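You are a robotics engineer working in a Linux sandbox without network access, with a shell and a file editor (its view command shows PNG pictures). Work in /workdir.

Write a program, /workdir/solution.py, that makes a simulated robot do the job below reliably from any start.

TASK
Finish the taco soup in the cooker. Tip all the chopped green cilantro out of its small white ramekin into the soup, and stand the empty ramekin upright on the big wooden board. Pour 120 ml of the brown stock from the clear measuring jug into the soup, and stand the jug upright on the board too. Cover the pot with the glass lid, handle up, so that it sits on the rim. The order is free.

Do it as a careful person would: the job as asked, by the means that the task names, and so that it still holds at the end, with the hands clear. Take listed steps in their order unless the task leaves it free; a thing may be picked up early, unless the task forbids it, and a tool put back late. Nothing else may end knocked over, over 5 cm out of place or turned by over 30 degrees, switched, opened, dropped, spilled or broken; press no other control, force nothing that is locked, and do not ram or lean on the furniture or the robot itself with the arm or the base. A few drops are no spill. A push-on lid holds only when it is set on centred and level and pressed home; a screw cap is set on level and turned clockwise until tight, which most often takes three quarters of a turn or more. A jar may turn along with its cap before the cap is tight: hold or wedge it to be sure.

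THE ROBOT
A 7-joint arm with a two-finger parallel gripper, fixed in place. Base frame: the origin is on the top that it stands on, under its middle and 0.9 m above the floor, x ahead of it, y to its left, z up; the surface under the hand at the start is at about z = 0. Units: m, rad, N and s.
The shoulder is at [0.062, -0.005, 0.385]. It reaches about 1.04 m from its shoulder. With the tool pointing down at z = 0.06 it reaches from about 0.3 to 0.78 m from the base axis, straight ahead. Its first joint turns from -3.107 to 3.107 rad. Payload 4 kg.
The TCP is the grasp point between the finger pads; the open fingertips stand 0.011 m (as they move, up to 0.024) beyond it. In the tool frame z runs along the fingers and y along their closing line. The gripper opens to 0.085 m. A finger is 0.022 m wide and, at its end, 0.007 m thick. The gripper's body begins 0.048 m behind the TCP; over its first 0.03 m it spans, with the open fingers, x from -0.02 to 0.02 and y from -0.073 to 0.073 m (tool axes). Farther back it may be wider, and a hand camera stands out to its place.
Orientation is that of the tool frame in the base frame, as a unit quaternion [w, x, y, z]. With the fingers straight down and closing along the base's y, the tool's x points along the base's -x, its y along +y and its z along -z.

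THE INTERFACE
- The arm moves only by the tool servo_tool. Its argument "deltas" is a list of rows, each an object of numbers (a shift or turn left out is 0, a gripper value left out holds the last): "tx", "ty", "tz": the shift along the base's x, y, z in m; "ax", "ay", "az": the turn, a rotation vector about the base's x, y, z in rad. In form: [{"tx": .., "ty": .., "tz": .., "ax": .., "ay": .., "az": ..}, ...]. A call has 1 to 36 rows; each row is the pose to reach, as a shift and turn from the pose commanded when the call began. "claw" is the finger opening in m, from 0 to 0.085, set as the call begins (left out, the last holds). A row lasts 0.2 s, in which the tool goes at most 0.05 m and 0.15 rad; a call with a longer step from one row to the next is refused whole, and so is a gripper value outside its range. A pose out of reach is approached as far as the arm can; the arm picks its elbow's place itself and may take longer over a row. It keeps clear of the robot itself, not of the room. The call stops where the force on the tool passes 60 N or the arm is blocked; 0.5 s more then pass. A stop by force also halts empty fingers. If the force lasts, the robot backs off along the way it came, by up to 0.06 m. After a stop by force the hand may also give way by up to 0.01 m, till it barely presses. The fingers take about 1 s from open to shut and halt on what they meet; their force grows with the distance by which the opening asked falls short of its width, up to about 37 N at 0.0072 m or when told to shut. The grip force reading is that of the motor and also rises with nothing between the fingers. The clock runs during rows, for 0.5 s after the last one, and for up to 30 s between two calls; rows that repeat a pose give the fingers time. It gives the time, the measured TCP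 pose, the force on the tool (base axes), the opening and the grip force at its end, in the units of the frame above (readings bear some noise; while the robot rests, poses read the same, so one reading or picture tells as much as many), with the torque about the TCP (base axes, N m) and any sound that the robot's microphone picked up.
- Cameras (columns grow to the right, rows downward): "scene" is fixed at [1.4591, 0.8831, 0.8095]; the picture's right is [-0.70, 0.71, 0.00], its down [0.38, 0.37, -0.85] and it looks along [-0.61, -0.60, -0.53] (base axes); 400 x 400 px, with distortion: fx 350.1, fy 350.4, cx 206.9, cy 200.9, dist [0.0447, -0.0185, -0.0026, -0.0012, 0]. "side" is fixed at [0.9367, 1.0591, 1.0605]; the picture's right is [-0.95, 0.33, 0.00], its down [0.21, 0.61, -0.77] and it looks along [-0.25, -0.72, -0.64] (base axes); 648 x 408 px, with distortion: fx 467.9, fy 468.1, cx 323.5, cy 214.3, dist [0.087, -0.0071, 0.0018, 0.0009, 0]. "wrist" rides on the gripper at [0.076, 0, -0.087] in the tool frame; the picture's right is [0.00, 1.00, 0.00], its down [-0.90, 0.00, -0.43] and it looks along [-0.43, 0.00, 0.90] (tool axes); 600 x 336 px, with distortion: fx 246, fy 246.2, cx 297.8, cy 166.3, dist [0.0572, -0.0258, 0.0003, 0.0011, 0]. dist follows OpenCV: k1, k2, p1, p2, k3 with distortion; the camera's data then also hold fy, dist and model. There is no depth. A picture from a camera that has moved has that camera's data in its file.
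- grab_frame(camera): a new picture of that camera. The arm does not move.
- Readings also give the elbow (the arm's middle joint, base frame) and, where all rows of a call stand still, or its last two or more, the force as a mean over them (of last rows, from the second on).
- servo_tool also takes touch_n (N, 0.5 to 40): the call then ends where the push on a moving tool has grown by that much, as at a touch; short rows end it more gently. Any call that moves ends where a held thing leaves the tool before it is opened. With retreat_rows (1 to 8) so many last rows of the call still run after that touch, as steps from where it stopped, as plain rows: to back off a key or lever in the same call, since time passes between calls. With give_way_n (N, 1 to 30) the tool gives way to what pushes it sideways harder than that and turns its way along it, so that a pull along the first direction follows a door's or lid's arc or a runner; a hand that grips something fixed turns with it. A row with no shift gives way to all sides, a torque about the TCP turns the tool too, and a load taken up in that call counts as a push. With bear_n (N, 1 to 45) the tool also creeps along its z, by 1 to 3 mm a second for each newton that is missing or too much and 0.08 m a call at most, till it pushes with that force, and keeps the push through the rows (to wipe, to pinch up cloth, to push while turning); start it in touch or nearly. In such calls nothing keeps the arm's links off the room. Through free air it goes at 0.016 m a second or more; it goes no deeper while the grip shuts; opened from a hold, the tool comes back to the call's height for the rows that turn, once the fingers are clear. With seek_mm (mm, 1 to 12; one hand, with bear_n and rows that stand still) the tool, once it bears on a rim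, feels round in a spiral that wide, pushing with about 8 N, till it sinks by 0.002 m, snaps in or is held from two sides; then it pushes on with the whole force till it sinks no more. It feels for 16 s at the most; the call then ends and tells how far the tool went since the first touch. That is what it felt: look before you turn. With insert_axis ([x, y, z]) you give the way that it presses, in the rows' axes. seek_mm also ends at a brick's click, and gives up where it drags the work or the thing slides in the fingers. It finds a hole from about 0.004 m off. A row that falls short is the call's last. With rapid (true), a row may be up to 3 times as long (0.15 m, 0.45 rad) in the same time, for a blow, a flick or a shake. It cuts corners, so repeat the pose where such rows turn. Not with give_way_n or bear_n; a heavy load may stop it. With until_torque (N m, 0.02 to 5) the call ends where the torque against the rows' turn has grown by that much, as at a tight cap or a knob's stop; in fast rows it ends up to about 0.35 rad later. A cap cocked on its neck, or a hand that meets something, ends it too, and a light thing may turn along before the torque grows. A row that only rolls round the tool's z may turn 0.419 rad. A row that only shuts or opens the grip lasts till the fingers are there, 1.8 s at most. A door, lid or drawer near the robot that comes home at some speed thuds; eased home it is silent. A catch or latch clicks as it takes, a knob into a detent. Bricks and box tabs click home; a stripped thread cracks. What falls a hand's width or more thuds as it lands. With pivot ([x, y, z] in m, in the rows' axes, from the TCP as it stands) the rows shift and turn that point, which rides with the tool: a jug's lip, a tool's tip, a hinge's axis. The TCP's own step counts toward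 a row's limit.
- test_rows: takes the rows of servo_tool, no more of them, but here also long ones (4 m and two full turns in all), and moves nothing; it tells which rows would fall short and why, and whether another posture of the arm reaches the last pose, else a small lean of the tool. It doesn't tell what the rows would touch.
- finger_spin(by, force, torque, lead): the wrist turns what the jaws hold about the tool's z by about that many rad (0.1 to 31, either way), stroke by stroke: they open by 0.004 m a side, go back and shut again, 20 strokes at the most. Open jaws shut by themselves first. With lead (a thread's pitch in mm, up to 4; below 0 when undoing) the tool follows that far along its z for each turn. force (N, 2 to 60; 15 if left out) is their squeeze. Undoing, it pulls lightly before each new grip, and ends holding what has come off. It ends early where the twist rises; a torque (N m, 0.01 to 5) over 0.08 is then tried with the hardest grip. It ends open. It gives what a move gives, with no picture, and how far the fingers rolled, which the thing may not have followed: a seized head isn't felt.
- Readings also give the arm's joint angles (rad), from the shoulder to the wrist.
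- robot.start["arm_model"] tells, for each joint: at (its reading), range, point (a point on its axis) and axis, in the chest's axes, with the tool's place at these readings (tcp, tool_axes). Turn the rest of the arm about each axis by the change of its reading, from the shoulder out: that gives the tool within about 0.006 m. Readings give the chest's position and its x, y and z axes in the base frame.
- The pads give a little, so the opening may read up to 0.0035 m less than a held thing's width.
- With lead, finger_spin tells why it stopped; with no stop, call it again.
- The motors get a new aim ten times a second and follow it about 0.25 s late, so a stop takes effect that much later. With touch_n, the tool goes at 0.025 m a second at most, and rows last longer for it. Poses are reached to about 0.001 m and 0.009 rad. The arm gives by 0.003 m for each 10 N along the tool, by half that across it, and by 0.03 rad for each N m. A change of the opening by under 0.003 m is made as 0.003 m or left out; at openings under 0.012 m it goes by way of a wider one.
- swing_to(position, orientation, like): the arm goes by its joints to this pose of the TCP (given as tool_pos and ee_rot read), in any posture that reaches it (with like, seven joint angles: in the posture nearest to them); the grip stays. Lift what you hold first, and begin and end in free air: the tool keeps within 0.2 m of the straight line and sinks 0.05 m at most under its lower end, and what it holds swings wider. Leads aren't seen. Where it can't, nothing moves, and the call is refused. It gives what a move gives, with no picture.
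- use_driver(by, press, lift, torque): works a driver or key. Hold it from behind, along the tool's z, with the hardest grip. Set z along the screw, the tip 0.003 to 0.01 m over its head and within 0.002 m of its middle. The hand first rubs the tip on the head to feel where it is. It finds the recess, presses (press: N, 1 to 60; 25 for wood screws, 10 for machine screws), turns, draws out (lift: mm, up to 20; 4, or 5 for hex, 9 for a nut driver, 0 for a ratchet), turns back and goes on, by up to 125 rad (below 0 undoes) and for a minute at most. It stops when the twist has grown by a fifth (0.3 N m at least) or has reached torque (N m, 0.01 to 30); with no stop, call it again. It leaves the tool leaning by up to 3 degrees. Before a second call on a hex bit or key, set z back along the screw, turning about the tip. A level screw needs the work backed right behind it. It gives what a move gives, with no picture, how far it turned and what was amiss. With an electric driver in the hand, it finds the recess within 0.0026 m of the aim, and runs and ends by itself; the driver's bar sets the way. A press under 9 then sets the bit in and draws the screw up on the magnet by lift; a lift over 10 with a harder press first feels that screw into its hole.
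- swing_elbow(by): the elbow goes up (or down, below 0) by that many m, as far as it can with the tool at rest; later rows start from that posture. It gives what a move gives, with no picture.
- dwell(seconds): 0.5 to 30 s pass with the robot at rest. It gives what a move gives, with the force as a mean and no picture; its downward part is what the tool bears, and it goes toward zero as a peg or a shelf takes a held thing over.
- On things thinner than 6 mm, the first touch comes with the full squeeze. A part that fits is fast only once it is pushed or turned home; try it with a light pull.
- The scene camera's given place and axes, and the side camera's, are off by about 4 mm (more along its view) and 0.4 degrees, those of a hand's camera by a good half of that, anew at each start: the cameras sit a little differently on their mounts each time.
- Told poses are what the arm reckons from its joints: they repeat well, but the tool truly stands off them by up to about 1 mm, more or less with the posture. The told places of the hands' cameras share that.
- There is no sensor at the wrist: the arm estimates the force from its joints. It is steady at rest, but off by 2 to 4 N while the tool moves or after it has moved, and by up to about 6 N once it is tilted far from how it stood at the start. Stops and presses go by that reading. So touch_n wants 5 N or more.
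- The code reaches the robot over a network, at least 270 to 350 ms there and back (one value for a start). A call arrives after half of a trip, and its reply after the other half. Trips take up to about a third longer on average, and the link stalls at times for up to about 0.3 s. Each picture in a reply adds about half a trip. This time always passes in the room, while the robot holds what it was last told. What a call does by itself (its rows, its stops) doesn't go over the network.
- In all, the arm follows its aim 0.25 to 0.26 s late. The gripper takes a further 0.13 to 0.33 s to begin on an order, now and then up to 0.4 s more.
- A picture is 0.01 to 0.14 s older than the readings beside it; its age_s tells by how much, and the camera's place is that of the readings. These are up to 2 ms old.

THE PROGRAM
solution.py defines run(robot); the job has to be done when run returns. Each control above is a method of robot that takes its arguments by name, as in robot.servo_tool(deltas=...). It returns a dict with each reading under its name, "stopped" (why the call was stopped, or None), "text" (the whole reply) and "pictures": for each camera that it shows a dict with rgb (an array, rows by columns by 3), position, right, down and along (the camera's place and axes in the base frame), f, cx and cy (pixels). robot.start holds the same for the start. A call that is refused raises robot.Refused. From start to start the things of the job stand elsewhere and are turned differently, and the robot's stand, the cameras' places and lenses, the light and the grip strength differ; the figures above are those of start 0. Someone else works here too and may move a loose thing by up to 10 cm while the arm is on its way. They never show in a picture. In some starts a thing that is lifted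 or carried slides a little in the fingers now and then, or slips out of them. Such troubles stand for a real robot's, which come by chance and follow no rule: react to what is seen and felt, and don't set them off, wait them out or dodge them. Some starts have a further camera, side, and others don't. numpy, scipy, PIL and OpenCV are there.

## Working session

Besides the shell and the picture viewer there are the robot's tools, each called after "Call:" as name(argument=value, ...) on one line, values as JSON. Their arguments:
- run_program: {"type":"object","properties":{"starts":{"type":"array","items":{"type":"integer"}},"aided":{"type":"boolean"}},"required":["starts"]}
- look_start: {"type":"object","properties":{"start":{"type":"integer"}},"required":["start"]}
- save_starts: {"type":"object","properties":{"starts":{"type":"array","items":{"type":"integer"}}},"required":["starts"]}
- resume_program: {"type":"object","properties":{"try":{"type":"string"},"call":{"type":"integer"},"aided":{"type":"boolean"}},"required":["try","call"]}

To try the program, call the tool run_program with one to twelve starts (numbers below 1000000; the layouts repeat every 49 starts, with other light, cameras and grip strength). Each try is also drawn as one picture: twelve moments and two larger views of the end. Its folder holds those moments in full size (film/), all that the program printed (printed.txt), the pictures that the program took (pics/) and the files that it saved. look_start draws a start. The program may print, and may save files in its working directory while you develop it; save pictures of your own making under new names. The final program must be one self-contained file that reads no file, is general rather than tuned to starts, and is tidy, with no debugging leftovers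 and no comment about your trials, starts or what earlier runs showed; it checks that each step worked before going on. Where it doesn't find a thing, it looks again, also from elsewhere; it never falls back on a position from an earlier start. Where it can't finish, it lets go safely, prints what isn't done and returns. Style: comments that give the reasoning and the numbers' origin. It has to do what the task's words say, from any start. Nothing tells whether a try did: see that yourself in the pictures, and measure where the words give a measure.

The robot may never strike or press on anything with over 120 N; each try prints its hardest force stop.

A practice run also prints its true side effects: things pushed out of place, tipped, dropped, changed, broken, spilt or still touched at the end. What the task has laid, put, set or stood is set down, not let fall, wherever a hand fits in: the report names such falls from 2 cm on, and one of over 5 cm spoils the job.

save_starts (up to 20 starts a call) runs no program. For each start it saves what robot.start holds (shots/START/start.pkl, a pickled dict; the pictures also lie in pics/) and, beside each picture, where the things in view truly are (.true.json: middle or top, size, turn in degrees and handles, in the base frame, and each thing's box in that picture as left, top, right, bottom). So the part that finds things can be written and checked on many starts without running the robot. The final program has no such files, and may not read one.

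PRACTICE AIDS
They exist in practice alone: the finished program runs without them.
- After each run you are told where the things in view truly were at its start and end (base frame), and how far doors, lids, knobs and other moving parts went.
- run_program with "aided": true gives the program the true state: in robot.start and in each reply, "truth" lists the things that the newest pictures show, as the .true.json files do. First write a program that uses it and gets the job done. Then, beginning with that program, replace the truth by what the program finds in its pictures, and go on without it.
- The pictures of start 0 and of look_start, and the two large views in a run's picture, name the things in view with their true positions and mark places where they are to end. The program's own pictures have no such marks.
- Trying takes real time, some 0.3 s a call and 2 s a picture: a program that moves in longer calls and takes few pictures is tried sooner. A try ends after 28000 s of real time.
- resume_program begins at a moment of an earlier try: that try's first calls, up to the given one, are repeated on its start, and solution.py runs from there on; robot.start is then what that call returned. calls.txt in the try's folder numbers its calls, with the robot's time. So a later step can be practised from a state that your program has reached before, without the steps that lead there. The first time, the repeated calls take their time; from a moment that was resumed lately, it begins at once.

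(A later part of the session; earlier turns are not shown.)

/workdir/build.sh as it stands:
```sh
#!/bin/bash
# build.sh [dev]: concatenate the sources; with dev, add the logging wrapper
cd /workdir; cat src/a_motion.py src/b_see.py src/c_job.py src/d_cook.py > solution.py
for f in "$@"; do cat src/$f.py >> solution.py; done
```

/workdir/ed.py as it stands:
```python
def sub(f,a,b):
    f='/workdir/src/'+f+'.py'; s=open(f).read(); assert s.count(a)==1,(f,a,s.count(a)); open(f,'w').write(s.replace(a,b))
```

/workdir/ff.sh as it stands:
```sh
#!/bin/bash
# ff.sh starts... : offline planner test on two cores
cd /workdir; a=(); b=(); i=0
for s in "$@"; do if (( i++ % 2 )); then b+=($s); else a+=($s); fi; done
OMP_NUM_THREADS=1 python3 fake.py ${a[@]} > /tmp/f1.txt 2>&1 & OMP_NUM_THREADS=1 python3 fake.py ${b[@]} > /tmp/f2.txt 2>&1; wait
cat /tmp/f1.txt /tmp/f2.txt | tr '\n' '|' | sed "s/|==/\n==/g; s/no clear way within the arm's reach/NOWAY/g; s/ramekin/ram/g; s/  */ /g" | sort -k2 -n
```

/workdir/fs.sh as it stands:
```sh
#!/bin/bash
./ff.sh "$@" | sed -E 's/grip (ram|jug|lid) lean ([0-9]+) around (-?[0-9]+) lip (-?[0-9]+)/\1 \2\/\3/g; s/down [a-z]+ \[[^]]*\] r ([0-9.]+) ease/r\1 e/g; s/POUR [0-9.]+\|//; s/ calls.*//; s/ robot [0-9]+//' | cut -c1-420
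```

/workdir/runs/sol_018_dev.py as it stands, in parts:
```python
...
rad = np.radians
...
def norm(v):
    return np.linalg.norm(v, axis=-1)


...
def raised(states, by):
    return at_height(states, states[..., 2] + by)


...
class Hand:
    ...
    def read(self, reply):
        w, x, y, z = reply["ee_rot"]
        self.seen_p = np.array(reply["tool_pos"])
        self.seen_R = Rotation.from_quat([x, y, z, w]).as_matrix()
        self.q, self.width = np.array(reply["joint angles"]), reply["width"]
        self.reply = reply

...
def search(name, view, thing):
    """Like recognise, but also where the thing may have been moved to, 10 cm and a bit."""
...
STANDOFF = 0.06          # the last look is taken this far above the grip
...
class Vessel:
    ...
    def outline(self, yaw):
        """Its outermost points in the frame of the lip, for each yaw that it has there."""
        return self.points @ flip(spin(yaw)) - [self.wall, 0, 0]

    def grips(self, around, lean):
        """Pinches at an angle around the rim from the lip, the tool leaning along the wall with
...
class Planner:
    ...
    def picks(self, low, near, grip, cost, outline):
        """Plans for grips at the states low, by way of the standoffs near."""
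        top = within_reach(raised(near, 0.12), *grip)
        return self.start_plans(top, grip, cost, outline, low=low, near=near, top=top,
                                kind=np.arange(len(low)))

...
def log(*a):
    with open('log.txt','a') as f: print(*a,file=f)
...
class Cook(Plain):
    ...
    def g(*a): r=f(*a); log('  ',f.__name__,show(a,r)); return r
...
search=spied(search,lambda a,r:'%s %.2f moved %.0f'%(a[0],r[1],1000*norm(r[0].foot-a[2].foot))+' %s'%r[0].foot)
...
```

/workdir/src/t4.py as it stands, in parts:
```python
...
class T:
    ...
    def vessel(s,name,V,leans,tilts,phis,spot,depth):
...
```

View /workdir/v/a.png

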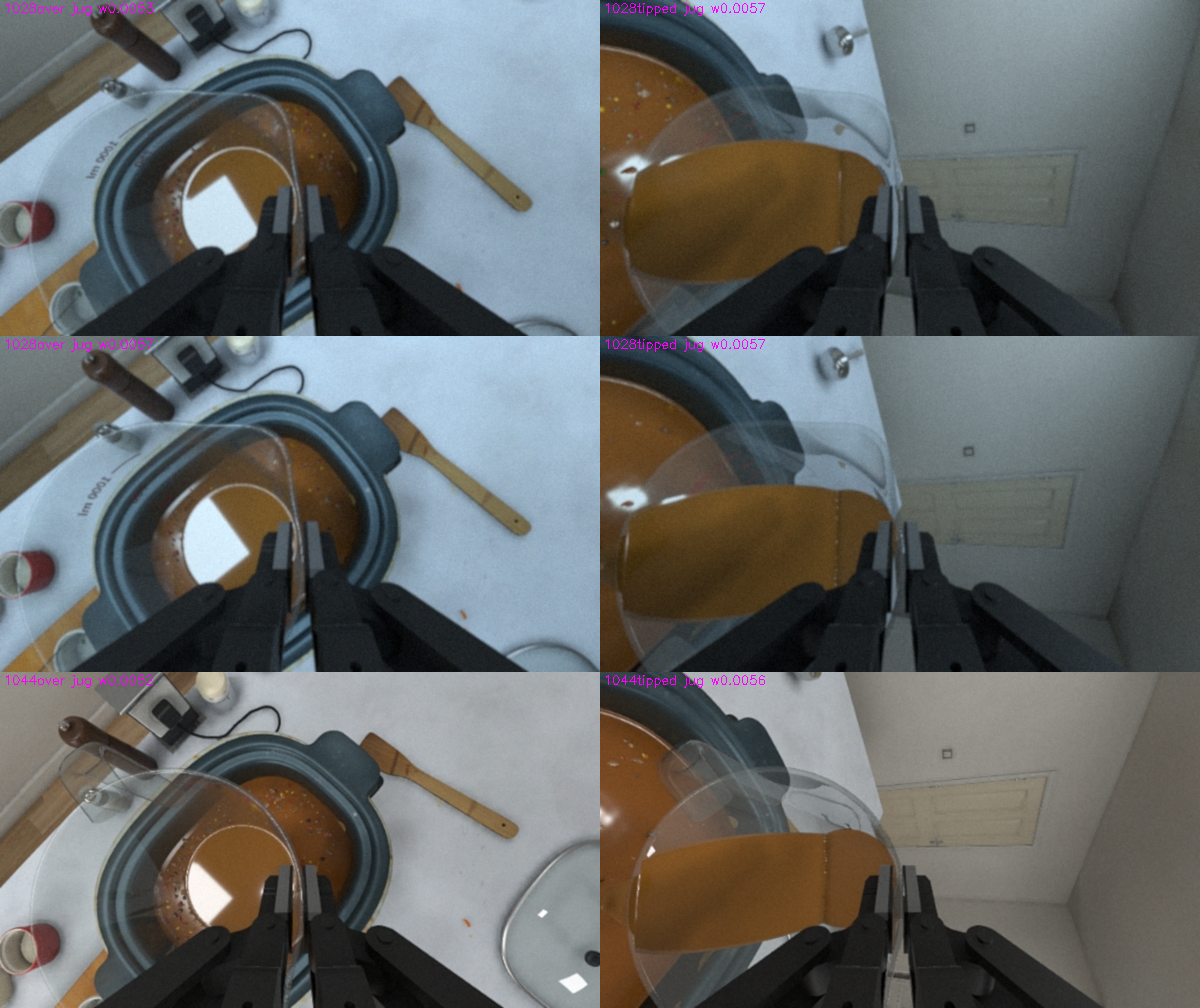

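```bash
cd /workdir && python3 - <<'E'
import glob,re,numpy as np
for run in sorted(glob.glob('runs/018_start*')):
    L=open(run+'/log.txt').read().split('\n'); o=run[14:]; g=None; full=[]; 
    for i,l in enumerate(L):
        if l.startswith('grip'): g=l.split(); 
        if l.startswith('down'): dn=float(l.split(']')[0].split()[-1])
        if l.startswith('POUR'): o+=' | lean %s lip %s'%(g[3],g[7])
        if l.startswith('grip'):
            z0=None
        m=re.search(r'w(0\.\d+) p \[(.*?)\] F',l)
        if m and g and z0 is None: z0=float(m.group(2).split(',')[2]); w0=m.group(1)
        if m and 'stop' in L[i-1] and g: o+='  %s dz%.0f w%s>%s'%(g[1][:3],1000*(float(m.group(2).split(',')[2])-z0+0.008),w0[3:],m.group(1)[3:])
    print(o)
E
grep -h "last\|grip" runs/018_start*/log.txt | grep -o "shift.*" | tr '\n' ' ' | cut -c1-1500; echo; grep -h "search" runs/018_start*/log.txt | awk '{n[$2]++; if(!($2 in mn)||$3<mn[$2])mn[$2]=$3} END{for(k in n)print k,n[k],mn[k]}'; grep -h "search" runs/018_start*/log.txt | awk '($2=="lid"&&$3<0.45)||($2=="pot"&&$3<0.45)||($2=="jug"&&$3<0.68)||($2=="ramekin"&&$3<0.86)' | head -30
```

```text
1001  ram dz28 w097>092 | lean 30 lip -70  jug dz29 w061>061  lid dz189 w155>155
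1005  ram dz34 w101>080 | lean 13 lip 50  jug dz29 w047>040  lid dz188 w152>152
1006  ram dz33 w088>072 | lean 22 lip 70  jug dz34 w061>051  lid dz-4 w157>157  lid dz200 w152>157
1012  ram dz29 w083>083 | lean 30 lip 50  jug dz28 w060>060  lid dz-4 w156>156  lid dz189 w156>156
1018  ram dz41 w097>066 | lean 13 lip -90  jug dz33 w051>047  lid dz189 w152>152
1023  ram dz28 w097>092 | lean 13 lip 70  jug dz30 w055>053  lid dz199 w152>152
1028  ram dz39 w087>046 | lean 30 lip 130  jug dz44 w057>049 | lean 30 lip 130  jug dz5 w057>053  lid dz-4 w156>156  lid dz196 w156>156
1029  ram dz30 w096>092  ram dz5 w096>079  jug dz8 w060>060 | lean 13 lip -130  jug dz28 w040>040  lid dz197 w151>156
1038  ram dz41 w095>068 | lean 22 lip 110  jug dz32 w059>052  lid dz-4 w157>157  lid dz192 w157>157
1044  ram dz38 w092>052 | lean 30 lip -130  jug dz37 w052>044  lid dz-3 w156>156  lid dz197 w156>156
1045  ram dz29 w092>092 | lean 13 lip -50  jug dz28 w053>053  lid dz199 w152>152
1048  ram dz28 w097>097 | lean 13 lip -110  jug dz28 w051>051  lid dz199 w152>152
shift [ 1.05 -1.05]  shift [0. 0.]  shift [-0.635 -0.635]  shift [0. 0.]  shift [0. 0.]  shift [-0.644  0.394]  shift [-0.232 -0.026]  shift [-1.05  1.05]  shift [1.05 0.  ]  shift [-0.991  0.193]  shift [-0.701  0.541]  shift [ 0.   -1.05]  shift [ 1.05 -2.1 ]  shift [ 0.228 -0.048]  shift [-0.138  0.276]  shift [-1.05 -1.05]  shift [-1.05 -1.05]  shift [-0.363 -0.437]  shift [-0.329 -0.105]  shift [0.   1.05]  shift [-1.05  1.05]  shift [-1.05  1.05]  shift [0.298 0.25 ]  shift [ 0.   -3.15]  shift [-1.05  0.  ]  shift [-2.1  -1.05]  shift [0.271 0.21 ]  shift [0.346 0.113]  shift [-1.05  0.  ]  shift [-1.05 -1.05]  shift [0. 0.]  shift [-1.05  2.1 ]  shift [ 0.105 -0.105]  shift [1.05 0.  ]  shift [-1.05  0.  ]  shift [-0.29  -0.126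]  shift [-0.25  -0.325]  shift [-1.05 -1.05]  shift [-1.05 -1.05]  shift [-0.285  0.538]  shift [-0.737 -0.091]  shift [-1.05  0.  ]  shift [ 0.  -2.1]  shift [-1.05 -2.1 ]  shift [-0.576 -0.635]  shift [0. 0.]  shift [0.  2.1]  shift [-0.026  0.75 ]  

lid 45 0.45
pot 61 0.59
ramekin 25 0.89
jug 40 0.72
```

```bash
cd /workdir && python3 - <<'E'
import glob,re,numpy as np
for run in sorted(glob.glob('runs/015_start*')):
    L=open(run+'/log.txt').read().split('\n'); o=run[14:]; cur=None; G=[]
    for l in L:
        if l.startswith('grip'): g=l.split(); cur=[g[1][:3]+g[3],[]]; G.append(cur)
        m=re.search(r't *([\d.]+) w(0\.\d+) \[(.*?)\] tilt',l)
        if m and cur: cur[1].append((float(m.group(1)),float(m.group(2)),*map(float,m.group(3).split())))
    for n,a in G:
        if not a: continue
        a=np.array(a); d=np.linalg.norm(a[:,2:],axis=1)
        if d[:-1].max(initial=0)>=4: o+=' | %s '%n+' '.join('%.0f'%x for x in d)
    print(o)
E
grep -h "grip ram" runs/018_start*/log.txt | cut -c14-44 | tr '\n' '|'
```

```text
100
103
113 | ram52 0 0 1 1 2 4 5 5 4 | ram52 0 6 5 6 7 7 10 10 10 | ram52 0 3 2 4 4 5 6 6 6 | jug30 0 6 6 6 6 5 6 7 | jug30 0 12 11 11 10 12 12 12 | jug30 0 5 4 5 5 4 9 9 | lid28 0 5 5 12 12 | lid28 0 1 1 6 6 | lid28 0 6 6 6 6 | lid28 0 6 6 13 14
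118
122
123 | ram52 0 0 1 1 2 2 1 5 5
124 | ram52 0 0 1 1 2 1 2 9 8 | ram52 0 0 0 1 2 0 1 4 4 | ram52 0 4 4 10 10 10 9 12 10 | jug22 0 0 1 0 1 0 11 11 | jug30 0 0 2 3 3 7 5 6 | lid20 0 4 3 4
127
130
141 | ram52 0 3 3 4 4 4 4 4 5 | jug13 0 4 4 4 4 6 7 7
98 | jug22 0 9 9 9 9 9 9 10 | jug30 0 10 8 8 9 9 9 9
99
lean 60 around -159 lip 90 shif|lean 52 around -127 lip 90 shif|lean 60 around -159 lip 0 shift|lean 60 around -159 lip 120 shi|lean 52 around 157 lip 0 shift |lean 52 around 127 lip -90 shif|lean 60 around -159 lip 150 shi|lean 52 around 127 lip -90 shif|lean 52 around 127 lip -90 shif|lean 52 around -157 lip 30 shif|lean 60 around -159 lip 150 shi|lean 52 around 127 lip -90 shif|lean 52 around 127 lip -90 shif|
```

```bash
cd /workdir && grep -n -B7 -A3 "has left\|thud" runs/015_start113/log.txt | cut -c1-140 | head -30; python3 - <<'E'
from ed import sub
sub('c_job','0.11 * (t - rad(100))','0.17 * (t - rad(100))')
sub('c_job','''        return self.picks(low, raised(low, STANDOFF), vessel.grips(around, lean), 0.5 * lean ** 2,
                          vessel.outline(-lip))''','''        # From 45 to 60 degrees of lean the bite shrinks from 26 to 17 mm, and a load may slide.
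        cost = 0.5 * lean ** 2 + 6 * np.maximum(abs(lean) - rad(45), 0)
        return self.picks(low, raised(low, STANDOFF), vessel.grips(around, lean), cost,
                          vessel.outline(-lip))''')
sub('d_cook','[40, 52, 60]','[45, 52, 60]')
E
./build.sh dev; timeout 570 ./fs.sh $(seq 0 48) > /tmp/all.txt; cut -d'|' -f1-3 /tmp/all.txt | tr '\n' ' ' | sed 's/== //g; s/ram //g'; echo; grep -c "TROUBLE\|Not done\|FAIL" /tmp/all.txt
```

```text
0|45/126|r0.93 e 1.00 1|45/-156|r0.56 e 1.00 2|45/126|r0.92 e 1.00 3|45/-156|r0.59 e 0.95 4|45/126|r0.93 e 1.00 5|45/-126|r0.58 e 0.67 6|45/126|r0.92 e 0.98 7|45/-126|r0.56 e 0.73 8|45/-156|r0.59 e 1.00 9|45/156|r0.54 e 0.36 10|45/-156|r0.56 e 0.96 11|45/-156|r0.57 e 1.00 12|45/126|r0.92 e 1.00 13|45/126|r0.93 e 0.90 14|45/-126|r0.58 e 1.00 15|45/-156|r0.60 e 1.00 16|45/126|r0.93 e 0.86 17|45/-156|r0.57 e 0.86 18|45/-126|r0.57 e 0.75 19|45/156|r0.90 e 0.61 20|45/126|r0.93 e 1.00 21|45/-156|r0.55 e 1.00 22|45/-156|r0.56 e 1.00 23|45/-126|r0.57 e 0.82 24|45/126|r0.92 e 0.72 25|45/-156|r0.59 e 0.97 26|45/-156|r0.55 e 1.00 27|45/156|r0.62 e 0.98 28|45/-156|r0.59 e 0.66 29|45/-126|r0.56 e 0.60 30|45/126|r0.92 e 1.00 31|45/-156|r0.55 e 0.96 32|60/-159|r0.56 e 0.94 33|45/126|r0.91 e 0.64 34|45/-126|r0.56 e 0.94 35|45/126|r0.92 e 0.63 36|45/-156|r0.57 e 0.94 37|45/126|r0.92 e 1.00 38|45/156|r0.60 e 0.74 39|45/-156|r0.54 e 1.00 40|45/126|r0.92 e 0.71 41|45/126|r0.92 e 0.57 42|45/-126|r0.57 e 0.74 43|45/126|r0.93 e 1.00 44|45/-156|r0.56 e 0.92 45|45/126|r0.92 e 1.00 46|45/126|r0.93 e 1.00 47|45/-156|r0.58 e 1.00 48|45/156|r0.62 e 0.92 
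0
```

```bash
cd /workdir; ls; cat build.sh; wc -l src/*.py
```

```text
D15.py
L.py
S.py
an1.py
ba.pkl
ba.py
build.sh
cam.py
ds.py
dump.py
ed.py
fake.py
ff.sh
fs.sh
kin.py
mksetup.py
mont.py
pics
runs
sheet.py
shots
solution.py
src
start0
t1.py
t10.py
t11.py
t12.py
t13.py
t14.py
t15.py
t16.py
t17.py
t18.py
t19.py
t2.py
t20.py
t21.py
t22.py
t23.py
t24.py
t25.py
t26.py
t27.py
t28.py
t29.py
t3.py
t30.py
t31.py
t32.py
t33.py
t34.py
t35.py
t36.py
t37.py
t38.py
t39.py
t4.py
t40.py
t41.py
t42.py
t43.py
t44.py
t45.py
t46.py
t47.py
t5.py
t6.py
t7.py
t8.py
t9.py
tab.py
v
viz.py
#!/bin/bash
# build.sh [dev]: concatenate the sources; with dev, add the logging wrapper
cd /workdir; cat src/a_motion.py src/b_see.py src/c_job.py src/d_cook.py > solution.py
for f in "$@"; do cat src/$f.py >> solution.py; done
   434 src/a_motion.py
   418 src/a_motion_old.py
   350 src/b_see.py
   332 src/b_see_ctx4.py
   226 src/c_job.py
   206 src/c_job_014.py
   345 src/c_job_old.py
   518 src/d_cook.py
   220 src/d_cook_014.py
   447 src/d_cook_015.py
    74 src/dev.py
    54 src/dev0.py
    95 src/exp1.py
     5 src/run1.py
     1 src/setup1.py
    19 src/t1.py
    27 src/t2.py
    28 src/t3.py
    69 src/t4.py
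    71 src/truth_stub.py
  3939 total
```

```bash
cd /workdir; cat src/a_motion.py
```

```text
from collections import namedtuple
from contextlib import suppress
from itertools import islice

import cv2
import numpy as np
from scipy import ndimage
from scipy.spatial.distance import cdist
from scipy.spatial.transform import Rotation

UP = np.array([0.0, 0.0, 1.0])
rad = np.radians


class Trouble(Exception):
    """A step did not work out; the text says what was seen or felt."""


class NoWay(Trouble):
    """No plan is within the arm's means; nothing has moved."""


# ------------------------------------------------------------------ geometry
# All of these work on one value or on whole arrays of them.

def norm(v):
    return np.linalg.norm(v, axis=-1)


def unit(v):
    return v / np.maximum(norm(v), 1e-9)[..., None]


def vec(*parts):
    return np.stack(np.broadcast_arrays(*parts), -1).astype(float)


def heading(angle):
    return vec(np.cos(angle), np.sin(angle), 0.0)


def bearing(v):
    return np.arctan2(v[..., 1], v[..., 0])


def wrap(angle, period=2 * np.pi):
    return (angle + period / 2) % period - period / 2


def turn(v):
    """Rotation matrices of rotation vectors."""
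    v = np.array(v, float)
    return Rotation.from_rotvec(v.reshape(-1, 3)).as_matrix().reshape(v.shape + (3,))


def turn_of(R):
    """Rotation vectors of rotation matrices."""
    m = R - flip(R)
    axis = vec(m[..., 2, 1], m[..., 0, 2], m[..., 1, 0])
    angle = np.arctan2(norm(axis), np.trace(R, axis1=-2, axis2=-1) - 1)
    return unit(axis) * angle[..., None]


def spin(angle):
    return turn(vec(0.0, 0.0, angle))


def flip(R):
    return np.swapaxes(R, -1, -2)


def apply(R, v):
    return (R @ np.asarray(v, float)[..., None])[..., 0]


def tool_axes(along, closing):
    return np.stack([np.cross(closing, along), closing, along], -1)


def grid(*axes):
    """Every combination of the given values, one flat array for each axis."""
    return [a.ravel() for a in np.meshgrid(*axes, indexing="ij")]


# ------------------------------------------------------- the arm and the room

SHOULDER = np.array([0.062, -0.005, 0.385])
TCP_TO_WRIST = 0.31      # from the arm model
REACH = 0.735            # of the wrist from the shoulder, with the arm stretched
# The arm's weight in N (its maker's link masses), lumped at the joints and the TCP, and the
# most that the shoulder holds by that reckoning: stretched out, it cannot lift the lid.
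WEIGHTS = 9.81 * np.array([0, 0, 1.05, 1.25, 0.6, 1.0, 1.4, 0.4])
SHOULDER_TORQUE = 35.8
CLEAR_Z = 0.25           # 5 cm over the cooker, more than a thing can slide in the fingers

# The hand as balls (x, y, z, radius in the tool frame), with the jaws about 3 cm
# open: finger tips, knuckles, body, wrist, camera, sensor bar and cable box.
HAND = np.array([
    [0, 0.018, 0.008, 0.014], [0, -0.018, 0.008, 0.014],
    [0, 0.026, -0.03, 0.022], [0, -0.026, -0.03, 0.022],
    [0, 0.040, -0.062, 0.025], [0, -0.040, -0.062, 0.025],
    [0, 0, -0.10, 0.045], [0, 0, -0.15, 0.045], [0, 0, -0.20, 0.045],
    [0, 0, -0.25, 0.045], [0, 0, -0.31, 0.055], [0.078, 0, -0.099, 0.03],
    [0.055, 0.025, -0.153, 0.027], [0.055, -0.025, -0.153, 0.027],
    [-0.04, 0, -0.103, 0.027]])


class Block:
    """An upright block with rounded vertical edges; a cylinder is one too."""

    def __init__(self, xy, yaw, half, corner, z_range):
        self.xy, self.yaw, self.corner = np.array(xy[:2]), yaw, corner
        self.half, self.z_range = np.array(half), z_range

    def flat_gap(self, P):
        dx, dy = P[..., 0] - self.xy[0], P[..., 1] - self.xy[1]
        c, s = np.cos(self.yaw), np.sin(self.yaw)
        a = abs(c * dx + s * dy) - self.half[0] + self.corner
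        b = abs(c * dy - s * dx) - self.half[1] + self.corner
        return corner_gap(a, b) - self.corner

    def gap(self, P):
        low, high = self.z_range
        return corner_gap(self.flat_gap(P), np.maximum(low - P[..., 2], P[..., 2] - high))


def corner_gap(a, b):
    return np.hypot(np.maximum(a, 0), np.maximum(b, 0)) + np.minimum(np.maximum(a, b), 0)


def post(xy, radius, top):
    return Block(xy, 0.0, (radius, radius), radius, (-1.0, top))


# The robot's own fixed parts, measured in the fixed cameras' pictures.
PLATE = Block((0.012, 0.037), 0.0, (0.112, 0.178), 0.0, (0.06, 0.105))
POLE = post((-0.055, 0.172), 0.035, 0.95)
POLE_HEAD = Block(POLE.xy, 0.0, (0.09, 0.09), 0.09, (0.76, 1.2))   # with a swing's margin
COLUMN = post(SHOULDER, 0.06, 0.44)
COUNTER = Block((0, 0), 0.0, (9, 9), 0.0, (-1.0, 0.0))


class Arm:
    """Kinematics for many postures at once, to foresee what the servo will do."""

    def __init__(self, start):
        model, chest = start["arm_model"], np.array(start["chest position"])
        self.at = np.array(model["at"])
        self.low, self.high = np.array(model["range"]).T
        points = np.vstack([model["point"], model["tcp"]]) + chest
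        self.root, self.links = points[0], np.diff(points, axis=0)
        self.axes = unit(np.array(model["axis"]))
        self.tool = np.array(model["tool_axes"]).T
        self.cross = np.cross(np.eye(3), self.axes[:, None, :])

    def forward(self, Q):
        """The seven joints' points and the TCP, the joints' axes, the tool's axes."""
        a = (Q - self.at)[:, :, None, None]
        turns = np.eye(3) + np.sin(a) * self.cross + (1 - np.cos(a)) * (self.cross @ self.cross)
        points, axes, R = np.empty((len(Q), 8, 3)), np.empty((len(Q), 7, 3)), np.eye(3)
        points[:, 0] = self.root
        for j in range(7):
            R = R @ turns[:, j]
            axes[:, j] = R @ self.axes[j]
            points[:, j + 1] = points[:, j] + R @ self.links[j]
        return points, axes, R @ self.tool

    def step(self, Q, p, R, damping):
        """The smallest joint change toward a pose, which is how the servo moves too."""
        points, axes, now = self.forward(Q)
        J = np.concatenate([np.cross(axes, points[:, 7:] - points[:, :7]), axes], 2)
        miss = np.concatenate([p - points[:, 7], turn_of(R @ flip(now))], 1)
        dq = apply(J, np.linalg.solve(flip(J) @ J + damping * np.eye(6), miss[..., None])[..., 0])
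        return Q + dq / np.maximum(1, abs(dq).max(1, keepdims=True) / 0.5)

    def postures(self, p, R):
        """Six postures a pose (elbow left, up, right; wrist either way): pose index, angles."""
        index, side = grid(np.arange(len(p)), [-0.7, 0.0, 0.7])
        p, R = p[index], R[index]
        azimuth = bearing(p - TCP_TO_WRIST * R[:, :, 2] - SHOULDER)
        Q = vec(azimuth + 0.8 * side, 0.6, side, 1.5, 0.0, 1.0, 0.0)
        for damping in [1e-2] * 6 + [1e-4] * 10:
            Q = self.step(Q, p, R, damping)
        other = Q * [1, 1, 1, 1, 1, -1, 1] + [0, 0, 0, 0, np.pi, 0, np.pi]
        return np.tile(index, 2), wrap(np.vstack([Q, other]))

    def track(self, Q, P, R, blocks, load, weight):
        """Follow paths P, R (path, step, ...) from postures Q with a load (balls in the tool
        frame, for each path) of some weight. Gives the last postures and each path's ease:
        1 with room to spare everywhere, 0 or less where it cannot be gone."""
        Q, ease = Q.copy(), np.ones(len(Q))
        for k in range(P.shape[1]):
            i = np.flatnonzero(ease > 0)
            if not len(i):
                break
            q = self.step(self.step(Q[i], P[i, k], R[i, k], 1e-4), P[i, k], R[i, k], 1e-5)
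            points, axes, now = self.forward(q)
            miss = norm(points[:, 7] - P[i, k]) + 0.2 * norm(turn_of(R[i, k] @ flip(now)))
            spare = np.minimum(q - self.low, self.high - q).min(1)
            gap = self.gap(points, now, blocks, load[i])
            levers = apply(points - points[:, 1:2], np.cross(axes[:, 1], UP))
            torque = abs(levers @ WEIGHTS + (levers[:, 7] + 0.03) * weight[i])
            # A joint that has to race is near a singular posture, where forecasts fail.
            race = abs(q - Q[i]).max(1)
            ease[i] = np.min([ease[i], (spare - 0.08) / 0.35, gap / 0.035, (0.6 - race) / 0.35,
                              (SHOULDER_TORQUE - torque) / 1.5, 2 - miss / 0.002], 0)
            Q[i] = q
        return Q, ease

    @staticmethod
    def gap(points, R, blocks, load):
        """The least distance of the arm, the hand and its load from the blocks and itself."""
        centres, radii = hand_balls(points[:, 7], R, load)
        shoulder, elbow, wrist = points[:, 1:2], points[:, 3:4], points[:, 5:6]
        share = np.array([0.4, 0.7, 1.0])[:, None]
        upper, fore = shoulder + share * (elbow - shoulder), wrist + share * (elbow - wrist)
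        links = np.concatenate([upper, fore], 1)
        gaps = [b.gap(links).min(1) - 0.055 for b in blocks + [POLE, POLE_HEAD, COUNTER]]
        gaps += [(norm(centres - upper[:, j:j + 1]) - radii).min(1) - 0.06 for j in range(3)]
        return np.min(gaps + [hand_gap(centres, radii, blocks)], 0)


def hand_balls(p, R, load):
    balls = np.concatenate([np.broadcast_to(HAND, (len(R),) + HAND.shape), load], 1)
    return p[:, None] + balls[..., :3] @ flip(R), balls[..., 3]


def hand_gap(centres, radii, blocks):
    gaps = [(b.gap(centres) - radii).min(1) for b in blocks + [PLATE, POLE, COLUMN]]
    # The finger tips work close over the counter by design; the rest must not.
    return np.min(gaps + [(centres[:, 2:len(HAND), 2] - HAND[2:, 3]).min(1)], 0)


# ------------------------------------------------------------ paths and plans
# A "state" is x, y, z, yaw, tilt of a carried thing: its reference point (the lip that
# pours, or the lid's middle), the heading of its x axis and how far it tips that way.

def lerp(a, b, count):
    share = np.linspace(0, 1, count + 1)[1:, None]
    return a[..., None, :] + share * (b - a)[..., None, :]


def polar(states):
    d = states[..., :2] - SHOULDER[:2]
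    return np.concatenate([vec(norm(d), bearing(d)), states[..., 2:]], -1)


def between(a, b, fine=1.0):
    """States from a to b, some 4 cm or 8 degrees apart, on an arc around the shoulder."""
    span = np.maximum(norm((b - a)[..., :3]) / 0.04, abs(b - a)[..., 3:].max(-1) / 0.14)
    s = lerp(polar(a), polar(b), int(np.ceil(max(np.max(span) * fine, 1))))
    xy = SHOULDER[:2] + s[..., :1] * heading(s[..., 1])[..., :2]
    return np.concatenate([xy, s[..., 2:]], -1)


def attitude(states):
    return spin(states[..., 3]) @ turn(vec(0.0, states[..., 4], 0.0))


def tool_pose(states, grip_p, grip_R):
    """The TCP's pose for a thing's state, with the grip given in the thing's frame."""
    R = attitude(states)
    return states[..., :3] + apply(R, grip_p), R @ grip_R


def within_reach(states, grip_p, grip_R):
    """The states, drawn in toward the shoulder where the wrist would be over 0.70 m from
    it (the stretched arm makes 0.735 m)."""
    p, R = tool_pose(states, grip_p, grip_R)
    wrist = p - TCP_TO_WRIST * R[..., 2] - SHOULDER
    excess = norm(wrist[..., :2]) - np.sqrt(np.maximum(0.70 ** 2 - wrist[..., 2] ** 2, 0))
    states = states.copy()
    states[..., :2] -= np.maximum(excess, 0)[..., None] * unit(wrist[..., :2])
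    return states


def at_height(states, z):
    states = np.array(states, float)
    states[..., 2] = z
    return states


def raised(states, by):
    return at_height(states, states[..., 2] + by)


class Plans:
    """Rival plans, one row each in a set of named arrays. Every plan has a grip (grip_p,
    grip_R), a load and its weight, a state, a posture Q, its ease so far and a cost."""

    def __init__(self, arm, **columns):
        self.arm, self.columns = arm, columns

    def __getattr__(self, name):
        return self.columns[name]

    def __len__(self):
        return len(self.cost)

    def take(self, index):
        return Plans(self.arm, **{k: v[index] for k, v in self.columns.items()})

    def branch(self, count):
        """Each plan count times over, and the number of each copy."""
        index, option = grid(np.arange(len(self)), np.arange(count))
        return self.take(index), option

    def note(self, **columns):
        return Plans(self.arm, **{**self.columns, **columns})

    def go(self, goal, blocks, loaded=True):
        """Move on to the goal states and keep the plans that get there."""
        if not len(self):
            raise NoWay("no room for the hand within the arm's reach")
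        path = between(self.state, goal)
        P, R = tool_pose(path, self.grip_p[:, None], self.grip_R[:, None])
        load = self.load if loaded else self.load[:, :0]
        Q, ease = self.arm.track(self.Q, P, R, blocks, load, self.weight)
        plans = self.note(Q=Q, state=goal, ease=np.minimum(self.ease, ease),
                          cost=self.cost + 0.02 * norm(Q - self.Q))
        if not (ease > 0).any():
            raise NoWay("no clear way within the arm's reach")
        return plans.take(ease > 0)

    def fitting(self, column, blocks):
        """The plans that leave the hand room and the wrist in reach at these states: a quick
        sieve before the ways there are followed."""
        p, R = tool_pose(self.columns[column], self.grip_p, self.grip_R)
        spare = REACH - norm(p - TCP_TO_WRIST * R[..., 2] - SHOULDER)
        ease = np.minimum(hand_gap(*hand_balls(p, R, self.load), blocks), spare) / 0.035
        return self.note(ease=np.minimum(self.ease, ease)).take(ease > 0)

    def go_to(self, column, blocks, **options):
        return self.go(self.columns[column], blocks, **options)

    def best(self, count, each=None):
        """The count best plans; if a column is named, only one for each value in it."""
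        order = np.argsort(self.cost + 3 * (1 - self.ease) ** 2)
        if each:
            order = order[np.sort(np.unique(self.columns[each][order], True)[1])]
        return self.take(order[:count])


# ------------------------------------------------------------------ the robot

class Hand:
    """The robot's calls, with absolute poses and a check that each move arrived."""

    def __init__(self, robot):
        self.robot, self.arm = robot, Arm(robot.start)
        self.read(robot.start)
        self.p, self.R = self.seen_p, self.seen_R
        self.trail = []      # the poses passed, for finding the way back with a load

    def read(self, reply):
        w, x, y, z = reply["ee_rot"]
        self.seen_p = np.array(reply["tool_pos"])
        self.seen_R = Rotation.from_quat([x, y, z, w]).as_matrix()
        self.q, self.width = np.array(reply["joint angles"]), reply["width"]
        self.reply = reply

    def rows(self, P, R):
        deltas = np.concatenate([P - self.p, turn_of(R @ self.R.T)], 1)
        return [dict(zip(("tx", "ty", "tz", "ax", "ay", "az"), map(float, d))) for d in deltas]

    def follow(self, P, R, speed=0.04, spin_speed=0.12, **options):
        """Go through the poses at up to speed (m) and spin_speed (rad) a row, easing in and
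        out of each call so that nothing sloshes. True unless a touch_n ended it early."""
        P, R = np.vstack([[self.p], P]), np.vstack([[self.R], R])
        turns = turn_of(R[1:] @ flip(R[:-1]))
        legs = np.maximum(norm(np.diff(P, axis=0)) / speed, norm(turns) / spin_speed)
        clock = np.r_[0, np.cumsum(legs + 1e-6)]
        # Rows are turns from the call's first pose, so a call stays well under half a turn.
        calls = int(max(np.ceil(clock[-1] / 30), np.ceil(norm(turns).sum() / 2.6), 1))
        length = clock[-1] / calls
        count = int(np.ceil(length)) + (3 if length > 0.4 else 0)
        pace = np.minimum(np.minimum(np.arange(1, count + 1), np.arange(count, 0, -1)), 4)
        while pace.max() / pace.sum() * length > 1.001:
            pace = np.insert(pace, len(pace) // 2, 4)
        for call in range(calls):
            t = (call + np.cumsum(pace) / pace.sum()) * length
            i = np.clip(np.searchsorted(clock, t) - 1, 0, len(legs) - 1)
            share = ((t - clock[i]) / (clock[i + 1] - clock[i]))[:, None]
            p, r = P[i] + share * (P[i + 1] - P[i]), turn(share * turns[i]) @ R[i]
            self.read(self.robot.servo_tool(deltas=self.rows(p, r), **options))
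            there = self.arrived(p[-1], r[-1])
            last = np.argmin(norm(p - self.p) + 0.1 * norm(turn_of(r @ self.R.T)))
            self.trail += list(zip(p, r))[:last]
            if not there:
                if "touch_n" in options and self.reply["stopped"]:
                    return False
                raise Trouble(f"the arm fell short ({self.reply['stopped'] or 'out of reach'})")
        return True

    def arrived(self, p, R):
        """A call that falls short leaves the robot aiming at where it got to."""
        there = (not self.reply["stopped"] and norm(self.seen_p - p) < 0.012
                 and norm(turn_of(R @ self.seen_R.T)) < 0.06)
        self.p, self.R = (p, R) if there else (self.seen_p, self.seen_R)
        return there

    def move(self, p, R=None, **options):
        return self.follow([p], [self.R if R is None else R], **options)

    def back_off(self, shift):
        """A short, slow move out of whatever went wrong, taken as it comes."""
        P = self.p + lerp(np.zeros(3), shift, 6)
        self.read(self.robot.servo_tool(deltas=self.rows(P, np.tile(self.R, (6, 1, 1)))))
        self.p, self.R = self.seen_p, self.seen_R

    def swing(self, p, R, q, blocks):
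        """Go by the joints, if the way is clear of the room, which the robot does not check."""
        points, _, axes = self.arm.forward(lerp(self.q, q, 16))
        if self.arm.gap(points, axes, blocks, np.zeros((16, 0, 4))).min() < 0:
            return False
        x, y, z, w = Rotation.from_matrix(R).as_quat()
        try:
            self.read(self.robot.swing_to(position=p.tolist(), orientation=[w, x, y, z],
                                          like=q.tolist()))
        except self.robot.Refused:
            return False
        if not self.arrived(p, R):
            raise Trouble(f"a swing fell short ({self.reply['stopped']})")
        return True

    def jaws(self, opening):
        """Set the jaws; six rows cover their delay and their travel."""
        self.read(self.robot.servo_tool(deltas=[{"tz": 0.0}] * 6, claw=opening))

    def look(self, camera="wrist"):
        return self.robot.grab_frame(camera=camera)["pictures"][camera]

    def wait(self, seconds):
        self.read(self.robot.dwell(seconds=seconds))
```

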